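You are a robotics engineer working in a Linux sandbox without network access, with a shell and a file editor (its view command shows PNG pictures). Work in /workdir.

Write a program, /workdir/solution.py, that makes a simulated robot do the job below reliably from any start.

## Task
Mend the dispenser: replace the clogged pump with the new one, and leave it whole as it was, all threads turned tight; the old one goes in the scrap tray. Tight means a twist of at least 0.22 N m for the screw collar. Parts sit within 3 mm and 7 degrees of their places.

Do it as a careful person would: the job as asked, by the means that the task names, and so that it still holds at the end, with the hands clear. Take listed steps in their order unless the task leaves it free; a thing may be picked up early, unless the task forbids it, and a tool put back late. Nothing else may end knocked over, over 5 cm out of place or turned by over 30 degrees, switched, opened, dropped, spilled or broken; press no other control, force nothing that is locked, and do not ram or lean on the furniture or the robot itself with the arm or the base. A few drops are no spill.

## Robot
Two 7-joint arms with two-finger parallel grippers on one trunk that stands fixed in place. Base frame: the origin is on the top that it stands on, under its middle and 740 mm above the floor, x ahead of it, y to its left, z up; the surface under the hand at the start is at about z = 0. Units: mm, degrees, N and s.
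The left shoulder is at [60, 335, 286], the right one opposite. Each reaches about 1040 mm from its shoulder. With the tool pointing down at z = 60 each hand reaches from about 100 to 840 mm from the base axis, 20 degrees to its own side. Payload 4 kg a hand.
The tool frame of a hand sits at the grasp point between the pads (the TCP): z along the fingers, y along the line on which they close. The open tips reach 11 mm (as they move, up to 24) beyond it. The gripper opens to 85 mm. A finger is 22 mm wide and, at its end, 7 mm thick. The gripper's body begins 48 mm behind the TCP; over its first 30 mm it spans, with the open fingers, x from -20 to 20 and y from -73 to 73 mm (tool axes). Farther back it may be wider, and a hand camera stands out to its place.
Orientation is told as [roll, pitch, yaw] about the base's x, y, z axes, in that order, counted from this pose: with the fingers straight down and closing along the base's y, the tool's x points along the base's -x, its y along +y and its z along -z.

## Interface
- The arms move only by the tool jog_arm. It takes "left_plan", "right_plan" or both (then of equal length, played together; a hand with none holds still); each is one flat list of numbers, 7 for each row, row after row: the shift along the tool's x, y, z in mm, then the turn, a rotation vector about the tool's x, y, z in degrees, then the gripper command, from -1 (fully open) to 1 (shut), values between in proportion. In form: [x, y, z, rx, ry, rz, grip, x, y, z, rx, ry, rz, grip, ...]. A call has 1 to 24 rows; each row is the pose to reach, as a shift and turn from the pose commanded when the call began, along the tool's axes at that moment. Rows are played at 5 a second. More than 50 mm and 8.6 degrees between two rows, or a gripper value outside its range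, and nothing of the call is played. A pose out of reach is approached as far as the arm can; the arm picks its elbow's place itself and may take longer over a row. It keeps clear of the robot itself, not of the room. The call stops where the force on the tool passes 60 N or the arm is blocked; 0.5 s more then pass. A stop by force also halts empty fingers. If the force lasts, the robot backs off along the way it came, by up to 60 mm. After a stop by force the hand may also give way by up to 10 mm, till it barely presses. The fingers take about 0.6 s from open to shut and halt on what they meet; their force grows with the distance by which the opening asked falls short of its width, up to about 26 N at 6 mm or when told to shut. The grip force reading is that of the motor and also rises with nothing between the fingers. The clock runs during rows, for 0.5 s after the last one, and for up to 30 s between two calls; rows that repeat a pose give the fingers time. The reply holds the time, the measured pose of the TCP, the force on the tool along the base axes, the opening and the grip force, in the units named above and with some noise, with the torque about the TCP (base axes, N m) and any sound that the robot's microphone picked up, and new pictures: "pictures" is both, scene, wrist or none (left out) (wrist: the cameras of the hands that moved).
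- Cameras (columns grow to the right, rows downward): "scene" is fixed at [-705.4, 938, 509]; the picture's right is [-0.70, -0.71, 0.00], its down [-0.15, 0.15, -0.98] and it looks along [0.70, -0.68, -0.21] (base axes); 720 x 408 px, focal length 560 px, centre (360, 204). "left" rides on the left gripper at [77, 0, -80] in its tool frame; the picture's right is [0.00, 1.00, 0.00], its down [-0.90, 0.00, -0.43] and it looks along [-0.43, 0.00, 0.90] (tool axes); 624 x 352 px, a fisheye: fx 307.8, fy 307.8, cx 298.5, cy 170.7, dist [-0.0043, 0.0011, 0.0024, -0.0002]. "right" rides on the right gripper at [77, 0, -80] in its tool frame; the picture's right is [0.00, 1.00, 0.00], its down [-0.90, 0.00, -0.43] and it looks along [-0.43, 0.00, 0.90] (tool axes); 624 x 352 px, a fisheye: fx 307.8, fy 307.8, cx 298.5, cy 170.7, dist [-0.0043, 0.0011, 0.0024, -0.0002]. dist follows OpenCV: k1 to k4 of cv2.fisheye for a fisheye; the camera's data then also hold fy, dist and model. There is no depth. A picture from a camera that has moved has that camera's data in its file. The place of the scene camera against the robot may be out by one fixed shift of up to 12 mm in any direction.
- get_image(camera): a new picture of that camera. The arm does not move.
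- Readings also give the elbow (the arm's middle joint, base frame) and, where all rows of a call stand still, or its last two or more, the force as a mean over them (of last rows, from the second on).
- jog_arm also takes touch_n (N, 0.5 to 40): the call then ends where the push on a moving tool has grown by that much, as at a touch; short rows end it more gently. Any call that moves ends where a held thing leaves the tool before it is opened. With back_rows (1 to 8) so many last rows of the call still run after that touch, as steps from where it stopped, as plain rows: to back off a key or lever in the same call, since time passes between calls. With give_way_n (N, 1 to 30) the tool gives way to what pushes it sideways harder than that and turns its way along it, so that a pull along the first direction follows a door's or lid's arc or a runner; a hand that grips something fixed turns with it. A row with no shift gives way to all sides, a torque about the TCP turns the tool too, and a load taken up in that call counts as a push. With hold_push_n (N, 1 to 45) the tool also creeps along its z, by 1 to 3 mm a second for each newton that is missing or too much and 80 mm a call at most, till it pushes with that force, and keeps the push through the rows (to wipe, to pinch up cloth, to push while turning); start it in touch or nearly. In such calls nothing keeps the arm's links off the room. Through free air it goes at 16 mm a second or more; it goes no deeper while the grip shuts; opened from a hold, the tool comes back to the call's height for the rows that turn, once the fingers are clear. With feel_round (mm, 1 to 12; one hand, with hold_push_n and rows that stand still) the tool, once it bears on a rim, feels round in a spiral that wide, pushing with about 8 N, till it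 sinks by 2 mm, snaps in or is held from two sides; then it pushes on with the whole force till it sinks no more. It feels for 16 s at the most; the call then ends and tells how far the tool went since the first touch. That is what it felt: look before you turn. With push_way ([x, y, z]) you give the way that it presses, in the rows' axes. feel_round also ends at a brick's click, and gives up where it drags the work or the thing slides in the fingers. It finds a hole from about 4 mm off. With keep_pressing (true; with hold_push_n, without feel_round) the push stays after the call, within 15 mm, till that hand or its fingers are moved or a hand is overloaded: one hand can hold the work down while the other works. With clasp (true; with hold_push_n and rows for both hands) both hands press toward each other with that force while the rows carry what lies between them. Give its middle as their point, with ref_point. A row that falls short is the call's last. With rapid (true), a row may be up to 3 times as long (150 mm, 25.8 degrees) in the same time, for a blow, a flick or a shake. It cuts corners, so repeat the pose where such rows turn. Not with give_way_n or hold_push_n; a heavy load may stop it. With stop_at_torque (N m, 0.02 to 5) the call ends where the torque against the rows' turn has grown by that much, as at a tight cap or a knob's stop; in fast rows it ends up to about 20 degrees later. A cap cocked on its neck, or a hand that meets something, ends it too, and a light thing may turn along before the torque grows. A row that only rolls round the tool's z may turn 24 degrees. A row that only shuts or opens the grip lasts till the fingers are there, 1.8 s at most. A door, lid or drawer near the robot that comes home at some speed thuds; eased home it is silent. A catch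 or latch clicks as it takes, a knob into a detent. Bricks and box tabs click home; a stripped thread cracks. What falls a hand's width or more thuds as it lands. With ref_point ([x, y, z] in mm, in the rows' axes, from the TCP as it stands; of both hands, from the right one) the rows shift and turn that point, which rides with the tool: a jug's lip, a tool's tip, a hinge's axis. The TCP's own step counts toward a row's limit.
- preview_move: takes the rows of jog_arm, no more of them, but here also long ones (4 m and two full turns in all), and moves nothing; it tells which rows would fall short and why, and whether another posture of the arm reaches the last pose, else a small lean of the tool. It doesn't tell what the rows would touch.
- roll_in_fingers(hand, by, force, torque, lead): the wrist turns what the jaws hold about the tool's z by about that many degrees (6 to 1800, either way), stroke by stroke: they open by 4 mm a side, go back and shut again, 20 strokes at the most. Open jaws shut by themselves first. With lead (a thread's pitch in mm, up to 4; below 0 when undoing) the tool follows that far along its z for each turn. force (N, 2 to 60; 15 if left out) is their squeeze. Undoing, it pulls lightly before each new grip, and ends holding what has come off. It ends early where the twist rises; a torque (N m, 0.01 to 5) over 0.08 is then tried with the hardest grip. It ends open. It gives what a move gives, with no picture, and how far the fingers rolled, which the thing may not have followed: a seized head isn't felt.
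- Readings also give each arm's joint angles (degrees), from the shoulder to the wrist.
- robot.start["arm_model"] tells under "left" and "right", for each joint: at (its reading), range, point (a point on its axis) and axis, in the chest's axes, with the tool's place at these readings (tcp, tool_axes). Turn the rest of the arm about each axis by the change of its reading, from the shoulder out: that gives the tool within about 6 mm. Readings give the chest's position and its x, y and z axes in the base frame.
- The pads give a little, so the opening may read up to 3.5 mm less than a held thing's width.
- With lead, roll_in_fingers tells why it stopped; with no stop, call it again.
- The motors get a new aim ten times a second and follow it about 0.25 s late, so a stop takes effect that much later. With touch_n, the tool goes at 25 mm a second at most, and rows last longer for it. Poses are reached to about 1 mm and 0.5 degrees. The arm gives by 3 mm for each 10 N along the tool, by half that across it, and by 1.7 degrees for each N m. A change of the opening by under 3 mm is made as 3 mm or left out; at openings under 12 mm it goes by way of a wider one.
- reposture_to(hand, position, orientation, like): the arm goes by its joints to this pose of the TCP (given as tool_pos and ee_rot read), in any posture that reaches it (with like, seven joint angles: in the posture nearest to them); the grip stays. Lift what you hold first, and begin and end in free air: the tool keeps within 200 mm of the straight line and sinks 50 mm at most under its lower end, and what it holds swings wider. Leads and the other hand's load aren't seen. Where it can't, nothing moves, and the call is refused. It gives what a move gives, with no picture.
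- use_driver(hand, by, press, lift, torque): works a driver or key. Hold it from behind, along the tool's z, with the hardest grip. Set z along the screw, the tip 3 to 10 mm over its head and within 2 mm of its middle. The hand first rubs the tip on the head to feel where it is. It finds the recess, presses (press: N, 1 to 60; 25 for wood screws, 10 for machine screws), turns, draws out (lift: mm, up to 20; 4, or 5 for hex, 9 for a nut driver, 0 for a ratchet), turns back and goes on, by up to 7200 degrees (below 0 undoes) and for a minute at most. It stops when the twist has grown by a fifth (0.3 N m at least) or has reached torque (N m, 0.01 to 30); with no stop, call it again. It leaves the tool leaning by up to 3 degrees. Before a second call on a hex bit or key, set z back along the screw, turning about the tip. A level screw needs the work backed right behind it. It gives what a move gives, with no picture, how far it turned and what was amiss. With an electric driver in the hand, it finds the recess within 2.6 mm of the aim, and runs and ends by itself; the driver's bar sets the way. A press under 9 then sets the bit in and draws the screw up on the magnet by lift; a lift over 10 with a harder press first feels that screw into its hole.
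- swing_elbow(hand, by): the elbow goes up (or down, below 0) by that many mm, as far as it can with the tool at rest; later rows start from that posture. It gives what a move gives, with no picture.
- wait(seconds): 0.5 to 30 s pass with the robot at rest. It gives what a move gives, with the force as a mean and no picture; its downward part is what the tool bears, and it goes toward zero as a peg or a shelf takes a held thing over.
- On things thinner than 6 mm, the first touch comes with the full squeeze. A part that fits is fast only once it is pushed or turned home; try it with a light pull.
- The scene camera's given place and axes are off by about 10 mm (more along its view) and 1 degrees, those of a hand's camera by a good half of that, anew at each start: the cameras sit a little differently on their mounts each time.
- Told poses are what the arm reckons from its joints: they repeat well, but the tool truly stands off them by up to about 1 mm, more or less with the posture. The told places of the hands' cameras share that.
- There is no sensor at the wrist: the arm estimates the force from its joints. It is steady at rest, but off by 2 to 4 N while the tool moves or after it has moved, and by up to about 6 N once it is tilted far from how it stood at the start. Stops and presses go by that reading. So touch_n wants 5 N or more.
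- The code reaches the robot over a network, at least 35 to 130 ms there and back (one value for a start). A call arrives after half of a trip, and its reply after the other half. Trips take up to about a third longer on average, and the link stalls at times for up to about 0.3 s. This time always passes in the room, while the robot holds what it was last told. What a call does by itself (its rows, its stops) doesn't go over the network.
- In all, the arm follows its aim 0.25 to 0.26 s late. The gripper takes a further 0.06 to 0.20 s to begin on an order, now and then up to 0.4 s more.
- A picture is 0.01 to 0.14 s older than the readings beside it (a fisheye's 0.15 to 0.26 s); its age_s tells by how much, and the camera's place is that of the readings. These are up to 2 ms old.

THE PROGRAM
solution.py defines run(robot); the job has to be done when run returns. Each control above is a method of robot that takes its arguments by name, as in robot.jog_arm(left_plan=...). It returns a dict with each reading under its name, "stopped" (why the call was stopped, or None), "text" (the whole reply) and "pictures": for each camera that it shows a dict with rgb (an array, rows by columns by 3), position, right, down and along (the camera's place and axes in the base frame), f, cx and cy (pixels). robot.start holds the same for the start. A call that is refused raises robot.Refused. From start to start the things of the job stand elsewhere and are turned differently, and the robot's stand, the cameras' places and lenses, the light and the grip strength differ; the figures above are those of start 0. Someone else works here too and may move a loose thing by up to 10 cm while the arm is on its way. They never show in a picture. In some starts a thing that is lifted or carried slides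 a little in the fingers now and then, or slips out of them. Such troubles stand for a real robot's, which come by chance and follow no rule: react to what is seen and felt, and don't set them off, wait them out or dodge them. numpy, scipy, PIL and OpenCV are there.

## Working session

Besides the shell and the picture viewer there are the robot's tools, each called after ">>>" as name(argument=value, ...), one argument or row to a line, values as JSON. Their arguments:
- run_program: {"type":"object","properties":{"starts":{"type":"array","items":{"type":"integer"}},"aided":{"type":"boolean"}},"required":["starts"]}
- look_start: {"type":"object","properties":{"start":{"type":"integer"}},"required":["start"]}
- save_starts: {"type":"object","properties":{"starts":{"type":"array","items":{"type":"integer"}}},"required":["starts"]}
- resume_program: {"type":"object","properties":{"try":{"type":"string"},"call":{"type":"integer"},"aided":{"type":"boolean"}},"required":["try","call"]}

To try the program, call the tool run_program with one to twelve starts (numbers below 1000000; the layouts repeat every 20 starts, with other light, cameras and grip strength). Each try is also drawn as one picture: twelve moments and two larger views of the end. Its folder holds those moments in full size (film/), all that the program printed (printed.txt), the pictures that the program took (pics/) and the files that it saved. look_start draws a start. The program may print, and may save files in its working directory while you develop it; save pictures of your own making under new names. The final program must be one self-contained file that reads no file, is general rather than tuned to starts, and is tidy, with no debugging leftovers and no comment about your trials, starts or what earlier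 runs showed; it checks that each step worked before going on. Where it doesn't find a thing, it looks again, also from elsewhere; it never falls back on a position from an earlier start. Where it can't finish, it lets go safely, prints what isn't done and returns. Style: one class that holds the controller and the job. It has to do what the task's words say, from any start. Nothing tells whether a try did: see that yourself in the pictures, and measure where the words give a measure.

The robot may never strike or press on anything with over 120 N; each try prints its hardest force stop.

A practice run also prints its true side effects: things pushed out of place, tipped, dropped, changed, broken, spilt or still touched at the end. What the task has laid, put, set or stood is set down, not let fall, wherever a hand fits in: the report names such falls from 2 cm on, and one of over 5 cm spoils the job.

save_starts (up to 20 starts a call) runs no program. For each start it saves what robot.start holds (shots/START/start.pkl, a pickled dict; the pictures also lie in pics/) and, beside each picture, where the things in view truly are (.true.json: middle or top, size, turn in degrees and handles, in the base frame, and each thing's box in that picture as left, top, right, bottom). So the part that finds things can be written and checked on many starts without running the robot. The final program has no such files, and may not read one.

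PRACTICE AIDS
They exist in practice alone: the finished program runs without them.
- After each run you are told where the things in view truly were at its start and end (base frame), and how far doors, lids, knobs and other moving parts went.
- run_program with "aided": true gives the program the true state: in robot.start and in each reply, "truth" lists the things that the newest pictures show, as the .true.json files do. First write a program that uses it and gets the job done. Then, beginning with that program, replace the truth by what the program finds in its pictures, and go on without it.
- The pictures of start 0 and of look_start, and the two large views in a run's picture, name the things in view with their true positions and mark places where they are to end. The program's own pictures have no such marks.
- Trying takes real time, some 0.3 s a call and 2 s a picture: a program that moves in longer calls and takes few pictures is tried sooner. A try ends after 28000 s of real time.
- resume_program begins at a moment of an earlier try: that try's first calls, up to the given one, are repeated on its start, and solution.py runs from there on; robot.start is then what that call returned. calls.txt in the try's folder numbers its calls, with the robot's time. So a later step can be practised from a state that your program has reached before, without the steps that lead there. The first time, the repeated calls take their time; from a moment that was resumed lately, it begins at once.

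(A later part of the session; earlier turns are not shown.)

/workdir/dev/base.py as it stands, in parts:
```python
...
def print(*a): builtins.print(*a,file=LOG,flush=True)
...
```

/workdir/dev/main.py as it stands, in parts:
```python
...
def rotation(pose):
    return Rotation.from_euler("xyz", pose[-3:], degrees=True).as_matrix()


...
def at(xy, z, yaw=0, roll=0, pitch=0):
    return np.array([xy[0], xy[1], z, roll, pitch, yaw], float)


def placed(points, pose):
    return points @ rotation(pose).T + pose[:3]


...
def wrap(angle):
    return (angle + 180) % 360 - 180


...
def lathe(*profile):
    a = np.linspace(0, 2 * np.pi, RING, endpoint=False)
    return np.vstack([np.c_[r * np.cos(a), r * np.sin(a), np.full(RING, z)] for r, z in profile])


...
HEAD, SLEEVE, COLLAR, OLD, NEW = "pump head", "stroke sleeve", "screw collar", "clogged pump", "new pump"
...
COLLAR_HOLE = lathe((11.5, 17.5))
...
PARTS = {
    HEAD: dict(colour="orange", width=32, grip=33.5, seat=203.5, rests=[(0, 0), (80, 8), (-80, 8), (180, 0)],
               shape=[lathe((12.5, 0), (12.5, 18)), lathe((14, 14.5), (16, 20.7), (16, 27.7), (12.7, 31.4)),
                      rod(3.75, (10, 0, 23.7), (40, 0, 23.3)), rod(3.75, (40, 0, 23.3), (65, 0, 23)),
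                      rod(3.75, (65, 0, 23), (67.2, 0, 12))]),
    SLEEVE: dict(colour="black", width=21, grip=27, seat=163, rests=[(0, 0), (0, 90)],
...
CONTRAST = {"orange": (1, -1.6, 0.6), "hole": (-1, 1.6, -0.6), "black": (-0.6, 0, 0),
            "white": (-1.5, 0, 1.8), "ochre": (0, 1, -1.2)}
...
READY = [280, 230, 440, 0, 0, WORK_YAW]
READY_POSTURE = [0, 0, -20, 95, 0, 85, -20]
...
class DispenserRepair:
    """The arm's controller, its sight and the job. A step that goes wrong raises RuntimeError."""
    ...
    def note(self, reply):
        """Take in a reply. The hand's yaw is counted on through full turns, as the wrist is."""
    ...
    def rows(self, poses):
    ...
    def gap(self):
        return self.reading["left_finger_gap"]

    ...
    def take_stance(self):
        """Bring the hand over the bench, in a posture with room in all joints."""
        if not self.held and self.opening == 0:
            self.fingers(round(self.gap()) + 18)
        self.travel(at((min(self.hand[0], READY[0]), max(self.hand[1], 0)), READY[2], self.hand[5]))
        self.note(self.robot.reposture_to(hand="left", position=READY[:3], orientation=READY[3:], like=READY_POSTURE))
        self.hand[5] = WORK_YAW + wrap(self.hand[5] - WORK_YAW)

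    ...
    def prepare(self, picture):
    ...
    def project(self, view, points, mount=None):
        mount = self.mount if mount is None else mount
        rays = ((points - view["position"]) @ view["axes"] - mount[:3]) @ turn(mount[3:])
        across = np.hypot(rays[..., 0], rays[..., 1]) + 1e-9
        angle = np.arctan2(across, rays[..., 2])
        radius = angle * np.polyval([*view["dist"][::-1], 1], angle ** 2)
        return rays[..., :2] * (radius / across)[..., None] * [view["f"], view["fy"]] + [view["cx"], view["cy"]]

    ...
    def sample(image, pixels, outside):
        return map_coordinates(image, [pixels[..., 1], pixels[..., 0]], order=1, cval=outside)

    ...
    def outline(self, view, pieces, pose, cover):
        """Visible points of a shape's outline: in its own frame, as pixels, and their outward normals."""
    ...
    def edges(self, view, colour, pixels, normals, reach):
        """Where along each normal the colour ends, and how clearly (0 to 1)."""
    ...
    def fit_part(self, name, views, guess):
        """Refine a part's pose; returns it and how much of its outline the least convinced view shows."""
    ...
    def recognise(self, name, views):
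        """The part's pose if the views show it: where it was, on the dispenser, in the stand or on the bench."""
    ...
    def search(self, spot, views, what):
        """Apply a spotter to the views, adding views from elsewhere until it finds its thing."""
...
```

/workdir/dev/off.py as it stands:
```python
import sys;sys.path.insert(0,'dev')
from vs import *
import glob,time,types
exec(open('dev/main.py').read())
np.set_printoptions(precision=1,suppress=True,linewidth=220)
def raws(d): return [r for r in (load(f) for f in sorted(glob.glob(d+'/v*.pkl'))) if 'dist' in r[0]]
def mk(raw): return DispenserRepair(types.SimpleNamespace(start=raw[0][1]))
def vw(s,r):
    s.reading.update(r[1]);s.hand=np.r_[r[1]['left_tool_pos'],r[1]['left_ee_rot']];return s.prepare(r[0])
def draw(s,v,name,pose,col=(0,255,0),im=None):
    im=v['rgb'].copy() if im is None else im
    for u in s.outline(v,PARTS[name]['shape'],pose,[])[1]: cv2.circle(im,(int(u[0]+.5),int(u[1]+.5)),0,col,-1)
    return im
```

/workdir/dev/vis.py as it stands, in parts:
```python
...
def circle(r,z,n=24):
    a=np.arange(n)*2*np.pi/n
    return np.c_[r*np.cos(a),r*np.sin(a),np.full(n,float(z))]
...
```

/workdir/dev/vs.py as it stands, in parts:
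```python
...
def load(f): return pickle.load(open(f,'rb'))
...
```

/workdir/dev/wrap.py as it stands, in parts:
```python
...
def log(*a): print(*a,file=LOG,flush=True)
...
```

```bash
cd /workdir && ls dev | tr '\n' ' '; echo; cat dev/drop.py; ls dev/res* 2>/dev/null && head -50 dev/res*
```

```text
aided.py base.py c1.py c2.py drop.py ed.py lg.sh main.py main_v20.py main_v22.py main_v25.py main_v26.py main_v27.py main_v28.py mk.sh off.py sheet.py t1.py t10.py t11.py t12.py t13.py t14.py t15.py t16.py t17.py t18.py t19.py t2.py t20.py t21.py t22.py t3.py t4.py t5.py t6.py t7.py t8.py t9.py tr.py vis.py vs.py wrap.py 

# ---- test only: open the fingers once or twice while carrying
def main(robot):
    rng=np.random.default_rng(int(robot.start['pictures']['left']['rgb'][::7,::7].sum()))
    plan={}
    for name,nth,length in [CASES[k] for k in rng.choice(len(CASES),NDROP,replace=False)]: plan[name,nth]=rng.uniform(.1,.95)*length
    print('drops',plan)
    st=dict(n={},d=0)
    jog,close=DispenserRepair.jog,DispenserRepair.close_on
    def close_on(self,name,*w):
        st['n'][name]=1+self.on_dispenser(self.where[NEW]);st['d']=0
        return close(self,name,*w)
    def jog2(self,poses,**o):
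        key=(self.held,st['n'].get(self.held))
        if key in plan:
            last=self.hand
            for k,p in enumerate(poses):
                st['d']+=np.linalg.norm(p[:3]-last[:3])+np.abs(p[3:5]-last[3:5]).max();last=p
                if st['d']>plan[key]:
                    del plan[key]
                    if jog(self,poses[:k+1],**o): return 'stop'
                    log('!! TEST DROP',self.held,self.hand)
                    self.fingers(round(self.gap())+7);self.fingers(0);self.lose()
        return jog(self,poses,**o)
    DispenserRepair.jog,DispenserRepair.close_on=jog2,close_on
    DispenserRepair(robot).run()
CASES=[(HEAD,1,400),(SLEEVE,1,420),(COLLAR,1,450),(OLD,1,650),(NEW,1,370),(COLLAR,2,430),(SLEEVE,2,420),(HEAD,2,380)]
NDROP=2
```

```bash
cd /workdir && sed -n '372,420p' runs/028_start85/calls.txt | awk '{printf "%s %s %s; ",$1,$2,substr($4,1,3)}'; cat > dev/mkres.py <<'E'
# usage: mkres.py state.pkl body.py  -> solution.py that restores the state and runs body(s)
import sys,pickle,zlib,base64,numpy as np
st=pickle.load(open(sys.argv[1],'rb'))
for k in('bench_margin','tall_distance'): st[k]=np.float16(st[k])
for k in('hand','aim','opening'): st.pop(k)
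open('solution.py','w').write(open('dev/main.py').read()+open('dev/wrap.py').read()+f'''
import zlib,base64
STATE=pickle.loads(zlib.decompress(base64.b64decode({base64.b64encode(zlib.compress(pickle.dumps(st)))!r})))
def main(robot):
    s=DespR=DispenserRepair(robot);vars(s).update(STATE);s.bench_margin=np.float64(s.bench_margin);s.tall_distance=np.float64(s.tall_distance)
    s.opening=round(s.gap());q=s.reading['left_joint angles'];e=180+q[0]+q[2]-q[6]-70;s.hand[5]=e+wrap(s.hand[5]-e)
    print('start',s.hand,q,s.reading['left_elbow'])
    body(s)
'''+open(sys.argv[2]).read())
E
cat > /tmp/b.py <<'E'
def body(s):
    print([ (j['range']) for j in s.robot.start['arm_model']['left']['joints']] if 'arm_model' in s.robot.start else '')
    print([l for l in s.robot.start['text'].split('\n') if 'allow' in l])
    for z in (260,300,350,400,440):
        print(z,s.robot.preview_move(left_plan=s.rows([at(s.hand,z,s.hand[5])]))['text'][:260].replace('\n',' / '))
    try: s.take_stance()
    except Exception as e: print(e,s.hand,s.reading['left_joint angles'],s.reading['left_elbow'])
    try:
        s.note(s.robot.reposture_to(hand="left", position=READY[:3], orientation=READY[3:], like=READY_POSTURE));print(s.hand,s.reading['left_joint angles'],s.reading['left_elbow'],s.reading['stopped'])
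    except Exception as e: print(e)
E
python3 dev/mkres.py runs/029_start85/state186.pkl /tmp/b.py; python3 -c "
import pickle,glob
s=pickle.load(open(sorted(glob.glob('shots/*/start.pkl'))[0],'rb'));print(s['arm_model']['left'])"
```

```text
372 590.9 get; 373 592.8 jog; 374 594.0 jog; 375 594.8 jog; 376 596.9 jog; 377 599.1 jog; 378 603.1 jog; 379 604.1 jog; 380 605.0 jog; 381 605.8 jog; 382 608.8 jog; 383 609.6 jog; 384 610.4 jog; 385 610.9 pre; 386 611.2 pre; 387 611.5 pre; 388 611.7 pre; 389 611.9 pre; 390 612.2 pre; 391 612.4 pre; 392 612.6 pre; 393 612.9 pre; 394 613.1 pre; 395 613.4 pre; 396 613.6 pre; 397 614.5 jog; 398 615.4 jog; 399 616.3 jog; 400 617.4 jog; 401 618.3 jog; 402 619.2 jog; 403 620.1 jog; 404 620.5 pre; 405 620.8 pre; 406 621.0 pre; 407 621.3 pre; 408 621.5 pre; 409 621.8 pre; 410 622.0 pre; 411 622.2 pre; 412 622.5 pre; 413 622.7 pre; 414 623.0 pre; 415 623.2 pre; 416 627.9 jog; 417 629.1 jog; 418 630.5 jog; 419 632.6 jog; {'at': [-4.84, 0.59, 8.21, 80.22, -0.14, 99.17, -167.04], 'range': [[-175.0, 175.0], [-126.0, 126.0], [-175.0, 175.0], [2.0, 145.0], [-175.0, 175.0], [-117.0, 117.0], [-175.0, 175.0]], 'point': [[60.0, 330.0, -128.3], [59.5, 335.4, 0.0], [61.2, 341.9, 210.4], [64.8, 335.9, 420.8], [266.7, 376.1, 454.0], [368.6, 399.5, 471.0], [368.7, 399.2, 303.5]], 'axis': [[0.0, 0.0, -1.0], [-0.0843, 0.9964, 0.0], [0.0103, 0.0009, 0.9999], [-0.2258, 0.9742, 0.0015], [0.9617, 0.2226, 0.1597], [-0.2254, 0.9743, -0.0009], [0.0005, -0.0008, -1.0]], 'slides': [False, False, False, False, False, False, False], 'tcp': [368.8, 399.0, 161.5], 'tool_axes': [[-1.0, -0.0012, -0.0005], [-0.0012, 1.0, -0.0008], [0.0005, -0.0008, -1.0]]}
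```

```bash
cd /workdir && tail -18 solution.py | cut -c1-200 && python3 -m py_compile solution.py && ls runs | tail -3
```

```text
import zlib,base64
STATE=pickle.loads(zlib.decompress(base64.b64decode(b'eJzsnQt8FNX1xxNAGhGUhw1K0UbF8tTyiCJaJKhUCHnsztw7M0HNzIogyMsAKtBaIbZEeQhiFKQoBo021mos/ik20mhT/4WqNZWCAoL8I5RYLQ+fqYL+fzOzm52Zfc1mH9nH/Z1PtW42u5M793
def main(robot):
    s=DespR=DispenserRepair(robot);vars(s).update(STATE);s.bench_margin=np.float64(s.bench_margin);s.tall_distance=np.float64(s.tall_distance)
    s.opening=round(s.gap());q=s.reading['left_joint angles'];e=180+q[0]+q[2]-q[6]-70;s.hand[5]=e+wrap(s.hand[5]-e)
    print('start',s.hand,q,s.reading['left_elbow'])
    body(s)
def body(s):
    print([ (j['range']) for j in s.robot.start['arm_model']['left']['joints']] if 'arm_model' in s.robot.start else '')
    print([l for l in s.robot.start['text'].split('\n') if 'allow' in l])
    for z in (260,300,350,400,440):
        print(z,s.robot.preview_move(left_plan=s.rows([at(s.hand,z,s.hand[5])]))['text'][:260].replace('\n',' / '))
    try: s.take_stance()
    except Exception as e: print(e,s.hand,s.reading['left_joint angles'],s.reading['left_elbow'])
    try:
        s.note(s.robot.reposture_to(hand="left", position=READY[:3], orientation=READY[3:], like=READY_POSTURE));print(s.hand,s.reading['left_joint angles'],s.reading['left_elbow'],s.reading['stopped'
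    except Exception as e: print(e)
028_start92
028_start93
029_start85
```

>>> resume_program(
  try="028_start85",
  call=384,
  aided=true,
)

```text
start 85: the program ran to its end; ended at 610 s after 0 calls; force stops 0; side effects: pump collar is still touched; picture: runs/030_start85/film.png
truly, at the start (base frame, mm): new pump middle [194.0, 305.0, 116.0], turned -90.0 degrees; stroke sleeve middle [154.0, 105.0, 173.0], turned -90.0 degrees; pump head middle [127.0, 105.0, 218.0], turned -90.0 degrees; screw collar middle [154.0, 105.0, 146.0], turned -90.0 degrees; clogged pump middle [154.0, 105.0, 123.0], turned -90.0 degrees; scrap tray top [134.0, -195.0, 4.0], turned -90.0 degrees; leaflet middle [393.0, -165.0, 133.0], turned -90.0 degrees; slow hardener can middle [154.0, 105.0, 79.0], turned -90.0 degrees
truly, at the end (base frame, mm): new pump middle [153.0, 105.0, 123.0], turned -91.0 degrees; stroke sleeve middle [346.0, 241.0, 10.0], turned 0.0 degrees; pump head middle [305.0, 165.0, 16.0], turned -88.0 degrees; screw collar middle [153.0, 104.0, 226.0], turned 166.0 degrees; clogged pump middle [139.0, -190.0, 18.0], turned 83.0 degrees; scrap tray top [134.0, -195.0, 4.0], turned -90.0 degrees; slow hardener can middle [154.0, 106.0, 79.0], turned -90.0 degrees; leaflet middle [393.0, -165.0, 133.0], turned -90.0 degrees; scrap tray middle [134.0, -195.0, 16.0], turned -90.0 degrees
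start [154.5 104.6 245.   -0.1   0.1 539.6] [134.5, 50.8, 127.4, 124.3, 142.1, -91.8, -175.2] [-159.9, 84.0, 548.2]
Traceback (most recent call last):
  File "solution.py", line 1226, in run
    try: main(Spy(robot))
         ~~~~^^^^^^^^^^^^
  File "solution.py", line 1237, in main
    body(s)
    ~~~~^^^
  File "solution.py", line 1239, in body
    print([ (j['range']) for j in s.robot.start['arm_model']['left']['joints']] if 'arm_model' in s.robot.start else '')
                                  ~~~~~~~~~~~~~~~~~~~~~~~~~~~~~~~~~~^^^^^^^^^^
KeyError: 'joints'
```

```bash
cd /workdir && cat > dev/t23.py <<'E'
# joint ranges with the hand upright
import re,glob,sys,numpy as np
for d in sorted(sum([glob.glob(f'runs/{p}*/log.txt') for p in sys.argv[1:]],[])):
    R=[]
    for l in open(d):
        m=re.search(r'#(\d+) .*?(\[[^\]]*\]) (\[[^\]]*\]) F .* q (\[[^\]]*\])',l)
        if m and int(m[1])>4:
            o=eval(m[3])
            if abs(o[0])<5 and abs(o[1])<5: R.append(eval(m[4]))
    if R:
        R=np.array(R);lo,hi=R.min(0),R.max(0)
        if lo[5]<15 or max(-lo[4],hi[4])>50 or max(-lo[0],hi[0])>85 or max(-lo[2],hi[2])>80 or max(-lo[6],hi[6])>160 or d.endswith(('58/log.txt','59/log.txt')): print(d[5:16],' '.join(f'{a}..{b}' for a,b in zip(lo,hi)))
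E
python3 dev/t23.py 022 023 024 025 027 029; sed -n '/== scrap_old/,/== insert/p' runs/029_start85/log.txt | grep jog_a | sed -e 's/ F \[.*gap/ gap/; s/, /,/g' | cut -c1-150 | head -24
```

```text
022_start24 -42..85 -40..56 -72..34 53..141 -33..49 14..102 -149..125
022_start31 -127..38 -51..51 -152..-11 53..140 -64..73 13..102 -125..129
022_start42 -127..69 -49..71 -133..21 52..141 -64..68 9..106 -157..76
022_start43 -42..70 -40..68 -76..21 53..141 -33..64 9..104 -152..78
022_start44 -43..86 -40..56 -72..34 53..141 -33..49 15..102 -148..136
022_start45 -43..71 -42..66 -76..22 52..141 -33..61 9..103 -151..80
022_start46 -43..86 -42..56 -75..34 52..142 -33..51 15..102 -149..124
022_start47 -128..38 -51..51 -152..-10 53..140 -64..64 13..102 -121..128
023_start32 -43..101 -43..63 -70..25 53..141 -34..55 15..103 -149..81
023_start33 -127..67 -49..71 -133..12 52..143 -64..67 8..106 -155..91
023_start34 -46..98 -43..68 -94..37 55..143 -40..64 13..106 -153..76
023_start35 -128..39 -51..50 -152..9 53..143 -64..63 8..102 -136..128
023_start36 -128..68 -48..70 -134..12 52..143 -63..66 8..105 -154..77
023_start37 -77..93 -46..55 -139..46 52..141 -48..71 11..102 -170..91
023_start38 -42..116 -48..48 -72..85 56..142 -52..49 8..102 -175..103
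023_start39 -82..175 -43..66 -129..142 53..145 -157..35 -114..102 -175..175
023_start40 -42..109 -44..61 -73..49 51..144 -33..52 9..102 -175..145
023_start41 -50..68 -43..71 -116..49 52..144 -44..77 8..107 -161..91
024_start49 -43..74 -43..64 -112..22 53..141 -34..58 13..102 -150..80
024_start50 -91..126 -44..57 -108..54 53..142 -54..54 11..102 -170..144
024_start51 -43..77 -41..63 -75..66 53..144 -56..55 12..102 -148..81
024_start52 -40..74 -41..65 -71..21 53..141 -32..59 9..104 -149..79
024_start53 -127..56 -51..51 -152..43 54..141 -64..66 8..102 -168..129
024_start54 -41..76 -42..63 -73..48 51..141 -42..54 13..102 -175..97
024_start55 -87..76 -42..71 -152..48 52..141 -39..75 12..106 -175..169
024_start56 -42..110 -43..72 -85..33 50..141 -33..68 27..106 -175..75
024_start57 -42..94 -41..57 -78..42 52..143 -46..54 13..102 -148..101
025_start58 -43..68 -41..70 -83..13 53..141 -33..66 17..105 -155..76
025_start59 -43..125 -42..56 -74..53 53..142 -55..51 12..102 -164..88
025_start60 -155..38 -61..50 -169..-10 53..140 -72..33 24..102 -119..176
025_start61 -43..106 -42..56 -75..53 53..141 -52..51 17..102 -148..88
025_start62 -43..75 -41..66 -74..23 53..141 -33..60 9..102 -151..79
025_start63 -152..38 -52..51 -169..-10 54..140 -67..46 15..102 -120..174
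025_start64 -127..37 -51..50 -152..-11 53..141 -65..71 13..102 -125..129
025_start65 -44..73 -42..66 -99..19 53..141 -33..60 13..102 -150..79
025_start66 -44..67 -46..71 -82..12 52..141 -35..67 13..106 -156..76
025_start67 -42..77 -45..71 -95..44 53..141 -33..68 13..106 -174..116
025_start68 -42..66 -43..71 -80..20 52..141 -34..67 9..106 -156..76
025_start69 -44..67 -45..70 -95..12 52..140 -35..67 13..106 -155..77
027_start72 -43..72 -42..68 -77..22 52..141 -33..63 9..103 -153..79
027_start73 -127..38 -66..51 -149..-7 53..139 -72..33 15..102 -131..131
027_start77 -42..73 -40..71 -81..20 53..141 -33..68 9..110 -157..76
029_start85 -41..84 -43..57 -76..31 53..141 -34..51 15..102 -149..131
   #112 234.0 jog_a  [405.2,194.2,253.1] [0.2,0.0,-90.0] gap 64.0 0.0 q [24,11,3,103,0,64,-110]  
   #113 234.8 jog_a  [402.1,194.0,252.5] [0.1,0.0,-90.1] gap 64.0 0.0 q [24,11,3,104,0,64,-110]  
   #114 237.2 jog_a  [153.1,104.0,257.8] [0.0,-0.3,-130.0] gap 64.0 0.0 q [45,-5,-19,120,-2,64,-113]  
   #118 241.7 jog_a  [154.9,103.2,259.9] [0.0,-0.2,149.8] gap 64.0 0.0 q [49,-4,-15,120,-1,64,-34]  
   #122 244.5 jog_a  [154.9,103.3,259.9] [0.0,-0.2,150.0] gap 34.1 0.0 q [49,-4,-15,120,-1,64,-34]  
   #123 247.4 jog_a  [195.1,137.6,257.9] [-0.1,0.0,-139.8] gap 34.1 0.0 q [37,-6,-14,121,-1,64,-92]  
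   #124 250.6 jog_a  [195.8,137.0,258.4] [3.1,-85.0,-143.0] gap 34.1 0.0 q [5,43,8,121,-40,100,-4]  
   #125 251.6 jog_a  [194.5,137.2,199.3] [-2.4,-85.1,-137.6] gap 34.1 0.1 q [4,53,8,120,-40,94,0]  
   #126 253.8 jog_a {'touch_n': 7} [165.3,111.6,196.7] [-2.9,-84.9,-137.1] gap 34.1 0.1 q [7,53,6,126,-44,89,2]  
   #127 255.3 jog_a  [165.1,111.7,195.7] [-2.7,-84.9,-137.3] gap 11.6 39.4 q [7,53,6,126,-44,89,2]  
   #129 257.7 jog_a  [164.6,111.8,336.4] [-2.5,-84.8,-137.5] gap 11.6 40.0 q [9,30,7,125,-44,105,-14]  
   #130 261.1 jog_a  [165.3,111.4,336.8] [0.1,0.1,-137.2] gap 11.6 39.7 q [34,-9,-23,108,-3,80,-100]  
   #131 266.5 jog_a  [196.2,-120.5,335.8] [0.2,0.2,55.9] gap 11.6 40.2 q [46,28,-45,72,19,87,35]  
   #132 268.7 jog_a  [207.0,-197.6,336.2] [0.1,0.3,0.1] gap 11.6 39.6 q [53,42,-53,53,32,97,86]  
   #133 271.3 jog_a  [206.8,-197.4,79.2] [-0.2,0.0,-0.2] gap 11.6 39.4 q [50,54,-45,81,41,61,76]  
   #134 273.5 jog_a {'touch_n': 5} [206.6,-197.7,47.6] [-0.1,0.0,-0.2] gap 11.6 40.5 q [51,56,-43,82,42,57,74]  
   #135 276.2 jog_a {'touch_n': 5} [206.7,-197.9,38.9] [-0.1,0.1,-0.2] gap 11.6 39.7 q [51,57,-43,82,43,56,74] row 10 (left hand): the force on the to
   #136 277.6 jog_a  [206.7,-197.9,38.9] [-0.1,0.1,-0.2] gap 30.0 0.0 q [51,57,-43,82,43,56,74]  
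   #137 279.0 jog_a  [207.1,-197.4,89.1] [-0.2,0.1,-0.2] gap 30.0 0.1 q [50,53,-45,81,40,62,76]  
   #138 280.2 jog_a  [207.2,-197.6,88.1] [-0.2,0.1,-0.2] gap 60.1 0.1 q [50,53,-45,81,40,62,76]  
   #140 282.3 jog_a  [206.6,-197.7,288.6] [-0.2,0.2,-0.2] gap 60.1 0.1 q [51,42,-50,61,31,88,85]  
   #141 287.7 jog_a  [135.4,-197.7,296.1] [-0.3,0.1,166.3] gap 60.1 0.1 q [74,32,-13,64,7,83,-73]  
   #142 288.7 jog_a  [130.4,-198.5,297.2] [-0.3,0.1,-179.7] gap 60.1 0.1 q [76,32,-10,64,5,83,-86]  
   #146 292.6 jog_a  [129.4,-205.8,278.5] [-0.2,0.1,-119.9] gap 60.1 0.1 q [84,33,3,65,-1,81,-141]  
```

```bash
cd /workdir && cat > dev/pics.py <<'E'
exec(open('dev/off.py').read())
import json
def state(f,d):
    s=mk([load(d+'/v001.pkl')]);vars(s).update(load(f));r=load(d+'/v001.pkl');p=r[0]
    h=np.r_[r[1]['left_tool_pos'],r[1]['left_ee_rot']];R=rotation(h)
    s._A=R.T@np.c_[p['right'],p['down'],p['along']];s._t=R.T@(np.array(p['position'])-h[:3]);return s
def pv(s,d,n,gap=60):
    p=json.load(open(f'{d}/pics/{n:03d}_left.json'));p['rgb']=cv2.imread(f'{d}/pics/{n:03d}_left.png')[...,::-1].copy()
    R=np.c_[p['right'],p['down'],p['along']]@s._A.T
    s.hand=np.r_[p['position']-R@s._t,Rotation.from_matrix(R).as_euler('xyz',degrees=True)];s.reading['left_finger_gap']=gap
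    return s.prepare(p)
E
cat > /tmp/a.py <<'E'
exec(open('dev/pics.py').read())
s=state('runs/029_start85/state186.pkl','runs/029_start85');d='runs/028_start85'
w=s.where[COLLAR].copy()
for N in ([220],[220,224],[224],[228],[228,224],[237],[259],[259,263],[330],[330,334],[400],[400,404]):
    V=[pv(s,d,n) for n in N];s.where[COLLAR]=w.copy();t=time.process_time();p=s.recognise(COLLAR,V);t=time.process_time()-t
    o=[round(float(s.fit_part(COLLAR,V,at(p,18.5*k,0,180*k))[1]),2) for k in (0,1)] if p is not None else ''
    print(N,s.hand,p,'up/down',o,round(t,1))
E
python3 /tmp/a.py
cat > /tmp/b.py <<'E'
def body(s):
    s.hand[5]=180+wrap(s.hand[5]-180)
    print([l for l in s.robot.start['text'].split('\n') if 'allow' in l])
    for z,dy,dx in ((260,0,0),(300,0,0),(440,0,0),(300,-20,0),(300,-60,0),(440,-60,0),(440,-120,0),(245,-40,0),(300,-20,30)):
        print(z,dy,dx,s.robot.preview_move(left_plan=s.rows([at(s.hand+dx,z,s.hand[5]+dy)]))['text'][:330].replace('\n',' / '))
E
python3 dev/mkres.py runs/029_start85/state186.pkl /tmp/b.py
```

```text
[220] [403.8 179.5 177.9   0.   -0.  179.9] [402.4 180.3  -4.2   0.   -0.   91.7] up/down [0.85, 0.73] 0.0
[220, 224] [402.5 180.2  64.7   0.   -0.  179.9] None up/down  0.8
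[224] [402.5 180.2  64.7   0.   -0.  179.9] [451.9 267.1  -0.   -0.   -0.   -0.7] up/down [0.77, 0.73] 0.6
[228] [402.9 180.7 173.7   0.   -0.  179.9] [452.  267.2  -1.1  -0.   -0.    2.5] up/down [0.84, 0.73] 0.6
[228, 224] [402.5 180.2  64.7   0.   -0.  179.9] [451.9 267.    0.1  -0.   -0.   -2. ] up/down [0.75, 0.74] 0.7
[237] [389.9 179.9 419.6   0.1  -0.3 180. ] [452.5 266.8  -1.5   0.   -0.    1.8] up/down [0.95, 0.86] 0.5
[259] [ 340.1  -50.3  420.2   -0.1    0.  -180. ] [451.5 265.5  23.3   0.1  85.4 268.8] up/down [0.8, 0.81] 0.5
[259, 263] [390.6 179.8 419.4   0.1  -0.  179.9] [452.5 266.1  18.5 180.    0.   -1.5] up/down [0.7, 0.8] 0.7
[330] [420.1 182.2 194.8  -0.    0.1 120. ] [414.7 180.6  14.9 180.    0.    0.1] up/down [0.75, 1.0] 0.5
[330, 334] [414.8 182.9  80.7  -0.    0.1 120. ] [414.8 179.9  18.5 180.    0.    3.2] up/down [0.73, 0.91] 0.7
[400] [419.2 181.6 194.5  -0.    0.1 120. ] [420.1 177.5  -3.    0.   -0.    1.9] up/down [0.85, 0.76] 0.5
[400, 404] [420.5 178.9  77.8   0.    0.1 119.9] [420.5 176.9  -0.5  -0.   -0.    1.6] up/down [0.79, 0.73] 0.7
```

>>> resume_program(
  try="028_start85",
  call=384,
  aided=true,
)

```text
start 85: the program ran to its end; ended at 612 s after 9 calls; force stops 0; side effects: pump collar is still touched; picture: runs/031_start85/film.png
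truly, at the start (base frame, mm): new pump middle [194.0, 305.0, 116.0], turned -90.0 degrees; stroke sleeve middle [154.0, 105.0, 173.0], turned -90.0 degrees; pump head middle [127.0, 105.0, 218.0], turned -90.0 degrees; screw collar middle [154.0, 105.0, 146.0], turned -90.0 degrees; clogged pump middle [154.0, 105.0, 123.0], turned -90.0 degrees; scrap tray top [134.0, -195.0, 4.0], turned -90.0 degrees; leaflet middle [393.0, -165.0, 133.0], turned -90.0 degrees; slow hardener can middle [154.0, 105.0, 79.0], turned -90.0 degrees
truly, at the end (base frame, mm): new pump middle [153.0, 105.0, 123.0], turned -91.0 degrees; stroke sleeve middle [346.0, 241.0, 10.0], turned 0.0 degrees; pump head middle [305.0, 165.0, 16.0], turned -88.0 degrees; screw collar middle [153.0, 104.0, 226.0], turned 166.0 degrees; clogged pump middle [139.0, -190.0, 18.0], turned 83.0 degrees; scrap tray top [134.0, -195.0, 4.0], turned -90.0 degrees; slow hardener can middle [154.0, 106.0, 79.0], turned -90.0 degrees; leaflet middle [393.0, -165.0, 133.0], turned -90.0 degrees; scrap tray middle [134.0, -195.0, 16.0], turned -90.0 degrees
start [154.5 104.6 245.   -0.1   0.1 539.6] [134.5, 50.8, 127.4, 124.3, 142.1, -91.8, -175.2] [-159.9, 84.0, 548.2]
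["left joints allow a turn about the tool's z of: [360.0, 0.0]"]
260 0 0 every row is in reach
300 0 0 left hand would fall short: row 1 (row 1: the arm would meet the robot's body; short by 46.0 mm and 0.0 degrees; another posture of the arm reaches the last pose)
440 0 0 left hand would fall short: row 1 (row 1: the arm would meet the robot's body; short by 193.0 mm and 0.0 degrees; another posture of the arm reaches the last pose)
300 -20 0 every row is in reach
300 -60 0 every row is in reach
440 -60 0 every row is in reach
440 -120 0 every row is in reach
245 -40 0 every row is in reach
300 -20 30 every row is in reach
```

```bash
cd /workdir && cp dev/main.py solution.py
cat > /tmp/a.py <<'E'
exec(open('dev/pics.py').read())
s=state('runs/029_start85/state186.pkl','runs/029_start85');d='runs/028_start85'
T=[]
for N,g in (([400,404],at((420.5,177),0)),([228,224],at((452,267),0)),([330,334],at((414.8,180),18.5,0,180)),([259,263],at((452,267),0))):
    V=[pv(s,d,n) for n in N];p,sh=s.fit_part(COLLAR,V,g)
    for v in V:
        c=s.project(v,p[:3]*[1,1,0]+[0,0,9]);r=np.ptp(s.project(v,placed(PARTS[COLLAR]['shape'][0],p)),axis=0).max()*.65;k=150/r
        im=cv2.warpAffine(v['rgb'],np.array([[k,0,150-k*c[0]],[0,k,150-k*c[1]]]),(300,300),flags=cv2.INTER_CUBIC)
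        for pc,col in ((PARTS[COLLAR]['shape'],'orange'),([COLLAR_HOLE],'hole')):
            _,px,nm=s.outline(v,pc,p,[]);e,cl=s.edges(v,col,px,nm,2.5)
            for u in px: cv2.circle(im,tuple(np.int32((u-c)*k+150).tolist()),1,(0,255,0),-1)
            for u,w in zip(e,cl): cv2.circle(im,tuple(np.int32((u-c)*k+150).tolist()),1,(0,120,255) if w>.5 else (255,255,255),-1)
        T.append(im)
cv2.imwrite('/tmp/c.png',np.vstack([np.hstack(T[:4]),np.hstack(T[4:])])[...,::-1])
E
python3 /tmp/a.py; cat dev/t17.py | head -40
```

```text
exec(open('dev/off.py').read())
import re,collections,ast
G=collections.defaultdict(list)
for d in sorted(glob.glob('runs/019*')+glob.glob('runs/02[023-9]*')):
    try: L=open(d+'/log.txt').read().split('\n')
    except Exception: continue
    fits=[];T={}
    for i,l in enumerate(L):
        m=re.search(r'pic (v\d+) (.*)',l)
        if m: cur=m.group(1);fits=[];T={t[0]:t[1] for t in ast.literal_eval(m.group(2) or '[]')}
        m=re.match(r" - fit_part .* -> \(array\(\[(.*?)\]\), np.float64\((.*?)\)",l)
        if m: fits.append((np.array(m.group(1).split(','),float),float(m.group(2))))
        m=re.match(r" - recognise \['(.*?)'\] -> \[(.*?)\]",l)
        if not m or not T: continue
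        name=m.group(1);pose=np.array(m.group(2).split(),float)
        sc=max(f[1] for f in fits if np.abs(f[0]-pose).max()<.2)
        P=np.vstack(PARTS[name]['shape']);c=placed((P.min(0)+P.max(0))/2,pose)
        ok=name in T and bool(np.linalg.norm(c-T[name])<25)
        G[name,'disp' if pose[2]>120 else 'bench','2nd' if L[i+1].startswith(' - find') else '1st',ok].append((round(sc,2),d[5:]+'/'+cur))
for k in sorted(G):
    v=sorted(G[k]);print(*k,len(v),np.percentile([x[0] for x in v],[0,5,50,100]).round(2).tolist(),v[:2] if k[3] else v[-2:])
```

View /tmp/c.png

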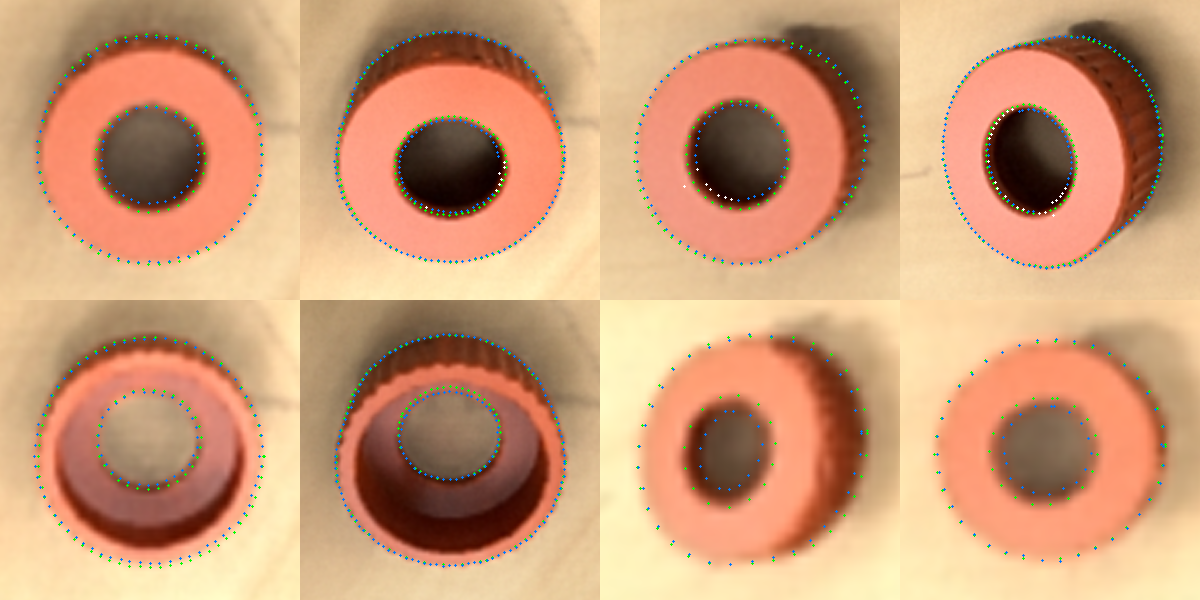

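```bash
cd /workdir && cat > dev/t24.py <<'E'
# collar: upright against upside down
exec(open('dev/off.py').read())
import re,ast,inspect
from multiprocessing import Pool
cv2.setNumThreads(1)
src=open('dev/main.py').read()
VAR=[((-1,1.6,-.6),11.5,17.5),((-.6,0,0),11.7,18.5),((-.8,.5,0),11.7,18.5),((-1,1,-.2),11.7,18.5),((-.8,.5,0),11.3,18.5)]
def one(d):
    global COLLAR_HOLE
    st=sorted(glob.glob(d+'/state???.pkl'));out=[]
    if not st: return out
    s=mk([load(d+'/v001.pkl')]);vars(s).update(load(st[0]));s.where={}
    for f in sorted(glob.glob(d+'/v*.pkl'))[7:]:
        r=load(f);T={t['name']:t for t in r[2] or []};t=T.get(COLLAR)
        if not t or 10<t['tilt']<170: continue
        c=np.array(t['centre']);down=t['tilt']>90
        if c[2]>30 and (c[2]>160 or any(T.get(n,{'centre':[0,0,0]})['centre'][2]>100 for n in(HEAD,SLEEVE))): continue
        v=vw(s,r);g=[at(c+[1.5,-1,0],c[2]-9.2+18.5*k,0,180*k) for k in(0,1)]
        if (s.sample(v['fingers'],s.project(v,placed(lathe((14,9)),g[0])),1)>0).any(): continue
        COLLAR_HOLE=lathe((11.5,17.5));CONTRAST['hole']=VAR[0][0];dn=s.fit_part(COLLAR,[v],g[1])[1];up=[];er=[]
        for col,rr,z in VAR:
            COLLAR_HOLE=lathe((rr,z));CONTRAST['hole']=col;p,sh=s.fit_part(COLLAR,[v],g[0]);up.append(sh);er.append(p[2]+9.2-c[2])
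        D=np.linalg.norm(v['position']-c)
        out.append((('down' if down else 'up','disp' if c[2]>30 else 'near' if D<200 else 'mid' if D<350 else 'far'),dn,up,er))
    return out
R=sum(Pool(2).map(one,sorted(glob.glob('runs/019*')+glob.glob('runs/02[234579]*')),1),[])
for k in sorted({r[0] for r in R}):
    X=[r for r in R if r[0]==k];dn=np.array([r[1] for r in X]);up=np.array([r[2] for r in X]);er=np.array([r[3] for r in X])
    print(*k,len(X),'down score',np.percentile(dn,[0,50,100]).round(2).tolist())
    for j in range(len(VAR)):
        m=(up[:,j]-dn)*(1 if k[0]=='up' else -1)
        print('   ',j,'up',np.percentile(up[:,j],[0,5,50,100]).round(2).tolist(),'margin',np.percentile(m,[0,5,50]).round(2).tolist(),'dz %.1f %.1f'%(np.median(er[:,j]),er[:,j].std()))
E
OMP_NUM_THREADS=1 timeout 560 python3 dev/t24.py
```

```text
up disp 473 down score [0.56, 0.65, 0.69]
    0 up [0.61, 0.77, 0.82, 0.94] margin [0.05, 0.12, 0.17] dz -0.5 0.7
    1 up [0.7, 0.76, 0.81, 1.0] margin [0.06, 0.11, 0.16] dz -0.4 0.6
    2 up [0.79, 0.82, 0.85, 1.0] margin [0.15, 0.17, 0.2] dz -0.3 0.7
    3 up [0.74, 0.83, 0.85, 0.99] margin [0.15, 0.17, 0.2] dz -0.4 0.7
    4 up [0.78, 0.8, 0.83, 0.98] margin [0.11, 0.15, 0.18] dz -0.3 0.6
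up far 195 down score [0.0, 0.74, 0.86]
    0 up [0.0, 0.0, 0.83, 0.99] margin [-0.07, -0.0, 0.09] dz -2.7 1.3
    1 up [0.0, 0.0, 0.99, 1.0] margin [0.0, 0.0, 0.24] dz -2.8 1.3
    2 up [0.0, 0.0, 0.88, 1.0] margin [0.0, 0.0, 0.15] dz -2.8 1.3
    3 up [0.0, 0.0, 0.85, 1.0] margin [-0.01, 0.0, 0.11] dz -2.8 1.3
    4 up [0.0, 0.0, 0.93, 1.0] margin [0.0, 0.0, 0.2] dz -2.7 1.3
up mid 82 down score [0.66, 0.73, 0.82]
    0 up [0.76, 0.8, 0.85, 0.96] margin [0.04, 0.06, 0.12] dz -3.4 0.9
    1 up [0.87, 0.89, 0.95, 1.0] margin [0.13, 0.15, 0.22] dz -2.8 0.8
    2 up [0.8, 0.83, 0.87, 0.95] margin [0.07, 0.08, 0.14] dz -3.2 0.8
    3 up [0.77, 0.8, 0.85, 0.93] margin [0.05, 0.06, 0.11] dz -3.3 0.8
    4 up [0.82, 0.86, 0.93, 1.0] margin [0.07, 0.12, 0.2] dz -2.6 0.7
up near 132 down score [0.57, 0.71, 0.74]
    0 up [0.59, 0.74, 0.86, 0.98] margin [0.01, 0.06, 0.15] dz -0.8 0.6
    1 up [0.7, 0.84, 0.91, 1.0] margin [0.07, 0.13, 0.2] dz -0.8 0.5
    2 up [0.71, 0.83, 0.88, 0.97] margin [0.09, 0.12, 0.17] dz -0.8 0.6
    3 up [0.69, 0.8, 0.87, 0.96] margin [0.07, 0.1, 0.16] dz -0.8 0.6
    4 up [0.69, 0.89, 0.95, 0.99] margin [0.11, 0.18, 0.24] dz -0.7 0.5
```

```bash
cd /workdir && sed -i 's/^VAR=.*/VAR=[((-1,1.6,-.6),11.5,17.5),((-.6,0,0),11.4,18.5),((-.6,0,0),11.5,18),((-.7,.25,0),11.4,18.5)]/' dev/t24.py && OMP_NUM_THREADS=1 timeout 560 python3 dev/t24.py; cat > /tmp/a.py <<'E'
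exec(open('dev/pics.py').read())
s=state('runs/029_start85/state186.pkl','runs/029_start85');d='runs/028_start85'
for N in ([330],[334],[330,334]):
    V=[pv(s,d,n) for n in N]
    for rr,z in ((11.5,17.5),(11.5,18),(11.4,18.5)):
        COLLAR_HOLE=lathe((rr,z));CONTRAST['hole']=(-1,1.6,-.6);dn=s.fit_part(COLLAR,V,at((414.8,180),18.5,0,180))[1]
        CONTRAST['hole']=(-.6,0,0);up=s.fit_part(COLLAR,V,at((414.8,180),0))[1];print(N,rr,z,'down %.2f up %.2f'%(dn,up))
E
python3 /tmp/a.py
```

```text
up disp 473 down score [0.56, 0.65, 0.69]
    0 up [0.61, 0.77, 0.82, 0.94] margin [0.05, 0.12, 0.17] dz -0.5 0.7
    1 up [0.69, 0.72, 0.79, 0.98] margin [0.03, 0.07, 0.14] dz -0.4 0.6
    2 up [0.7, 0.75, 0.8, 0.99] margin [0.05, 0.09, 0.15] dz -0.4 0.6
    3 up [0.73, 0.77, 0.82, 0.99] margin [0.08, 0.12, 0.16] dz -0.3 0.6
up far 195 down score [0.0, 0.74, 0.86]
    0 up [0.0, 0.0, 0.83, 0.99] margin [-0.07, -0.0, 0.09] dz -2.7 1.3
    1 up [0.0, 0.0, 1.0, 1.0] margin [0.0, 0.0, 0.25] dz -2.6 1.3
    2 up [0.0, 0.0, 1.0, 1.0] margin [0.0, 0.0, 0.25] dz -2.7 1.3
    3 up [0.0, 0.0, 0.99, 1.0] margin [0.0, 0.0, 0.24] dz -2.7 1.3
up mid 82 down score [0.66, 0.73, 0.82]
    0 up [0.76, 0.8, 0.85, 0.96] margin [0.04, 0.06, 0.12] dz -3.4 0.9
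    1 up [0.89, 0.91, 0.98, 1.0] margin [0.17, 0.18, 0.25] dz -2.1 0.9
    2 up [0.89, 0.93, 0.98, 1.0] margin [0.15, 0.2, 0.25] dz -2.5 0.8
    3 up [0.87, 0.88, 0.96, 1.0] margin [0.13, 0.17, 0.22] dz -2.4 0.8
up near 132 down score [0.57, 0.71, 0.74]
    0 up [0.59, 0.74, 0.86, 0.98] margin [0.01, 0.06, 0.15] dz -0.8 0.6
    1 up [0.7, 0.91, 0.97, 1.0] margin [0.12, 0.2, 0.26] dz -0.7 0.5
    2 up [0.82, 0.9, 0.96, 1.0] margin [0.16, 0.22, 0.26] dz -0.8 0.5
    3 up [0.69, 0.91, 0.96, 1.0] margin [0.12, 0.2, 0.25] dz -0.7 0.5
[330] 11.5 17.5 down 1.00 up 0.72
[330] 11.5 18 down 1.00 up 0.72
[330] 11.4 18.5 down 1.00 up 0.71
[334] 11.5 17.5 down 0.91 up 0.69
[334] 11.5 18 down 0.91 up 0.69
[334] 11.4 18.5 down 0.89 up 0.69
[330, 334] 11.5 17.5 down 0.91 up 0.69
[330, 334] 11.5 18 down 0.90 up 0.69
[330, 334] 11.4 18.5 down 0.90 up 0.69
```

```bash
cd /workdir && python3 - <<'E'
import re,glob
for d in sorted(glob.glob('runs/02[257]*/log.txt')):
    step='';bad=False;ev=[]
    for l in open(d):
        if l.startswith('=='): step=l[3:].split(' call')[0].replace(' []','')
        m=re.search(r'#(\d+) .*?(\[[^\]]*\]) (\[[^\]]*\]) F .* gap (\S+) (\S+) q (\[[^\]]*\])',l)
        if m and int(m[1])>4:
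            q=eval(m[6]);b=max(abs(q[0]),abs(q[2]),abs(q[4]))>100
            if b and not bad: ev.append((step,[int(x) for x in eval(m[2])],int(eval(m[3])[2]),'held' if float(m[5])>5 else '',q))
            bad=b
    if ev: print(d[5:16],len(ev),ev[0])
E
```

```text
022_start31 6 ("take_off ['pump head']", [297, 150, 69], -179, 'held', [-108, -33, -127, 131, -47, 36, 17])
022_start42 2 ("take_off ['pump head']", [296, 150, 69], -180, 'held', [-107, -33, -126, 131, -47, 36, 17])
022_start47 4 ("take_off ['pump head']", [296, 150, 69], -179, 'held', [-108, -33, -127, 131, -47, 36, 16])
025_start59 1 ("refit ['pump head']", [155, 106, 267], 179, 'held', [120, -10, 45, 121, 8, 67, -78])
025_start60 6 ("take_off ['pump head']", [301, 156, 69], -179, 'held', [-103, -38, -117, 131, -54, 43, 25])
025_start61 2 ('screw_on_collar', [153, 108, 262], 179, 'held', [105, -8, 33, 121, 5, 65, -74])
025_start63 4 ("take_off ['pump head']", [301, 155, 70], 179, 'held', [-110, -33, -128, 131, -46, 36, 17])
025_start64 6 ("take_off ['pump head']", [297, 149, 69], -179, 'held', [-108, -33, -126, 131, -48, 36, 17])
027_start73 10 ("take_off ['pump head']", [301, 155, 69], -179, 'held', [-110, -33, -127, 131, -47, 36, 17])
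```

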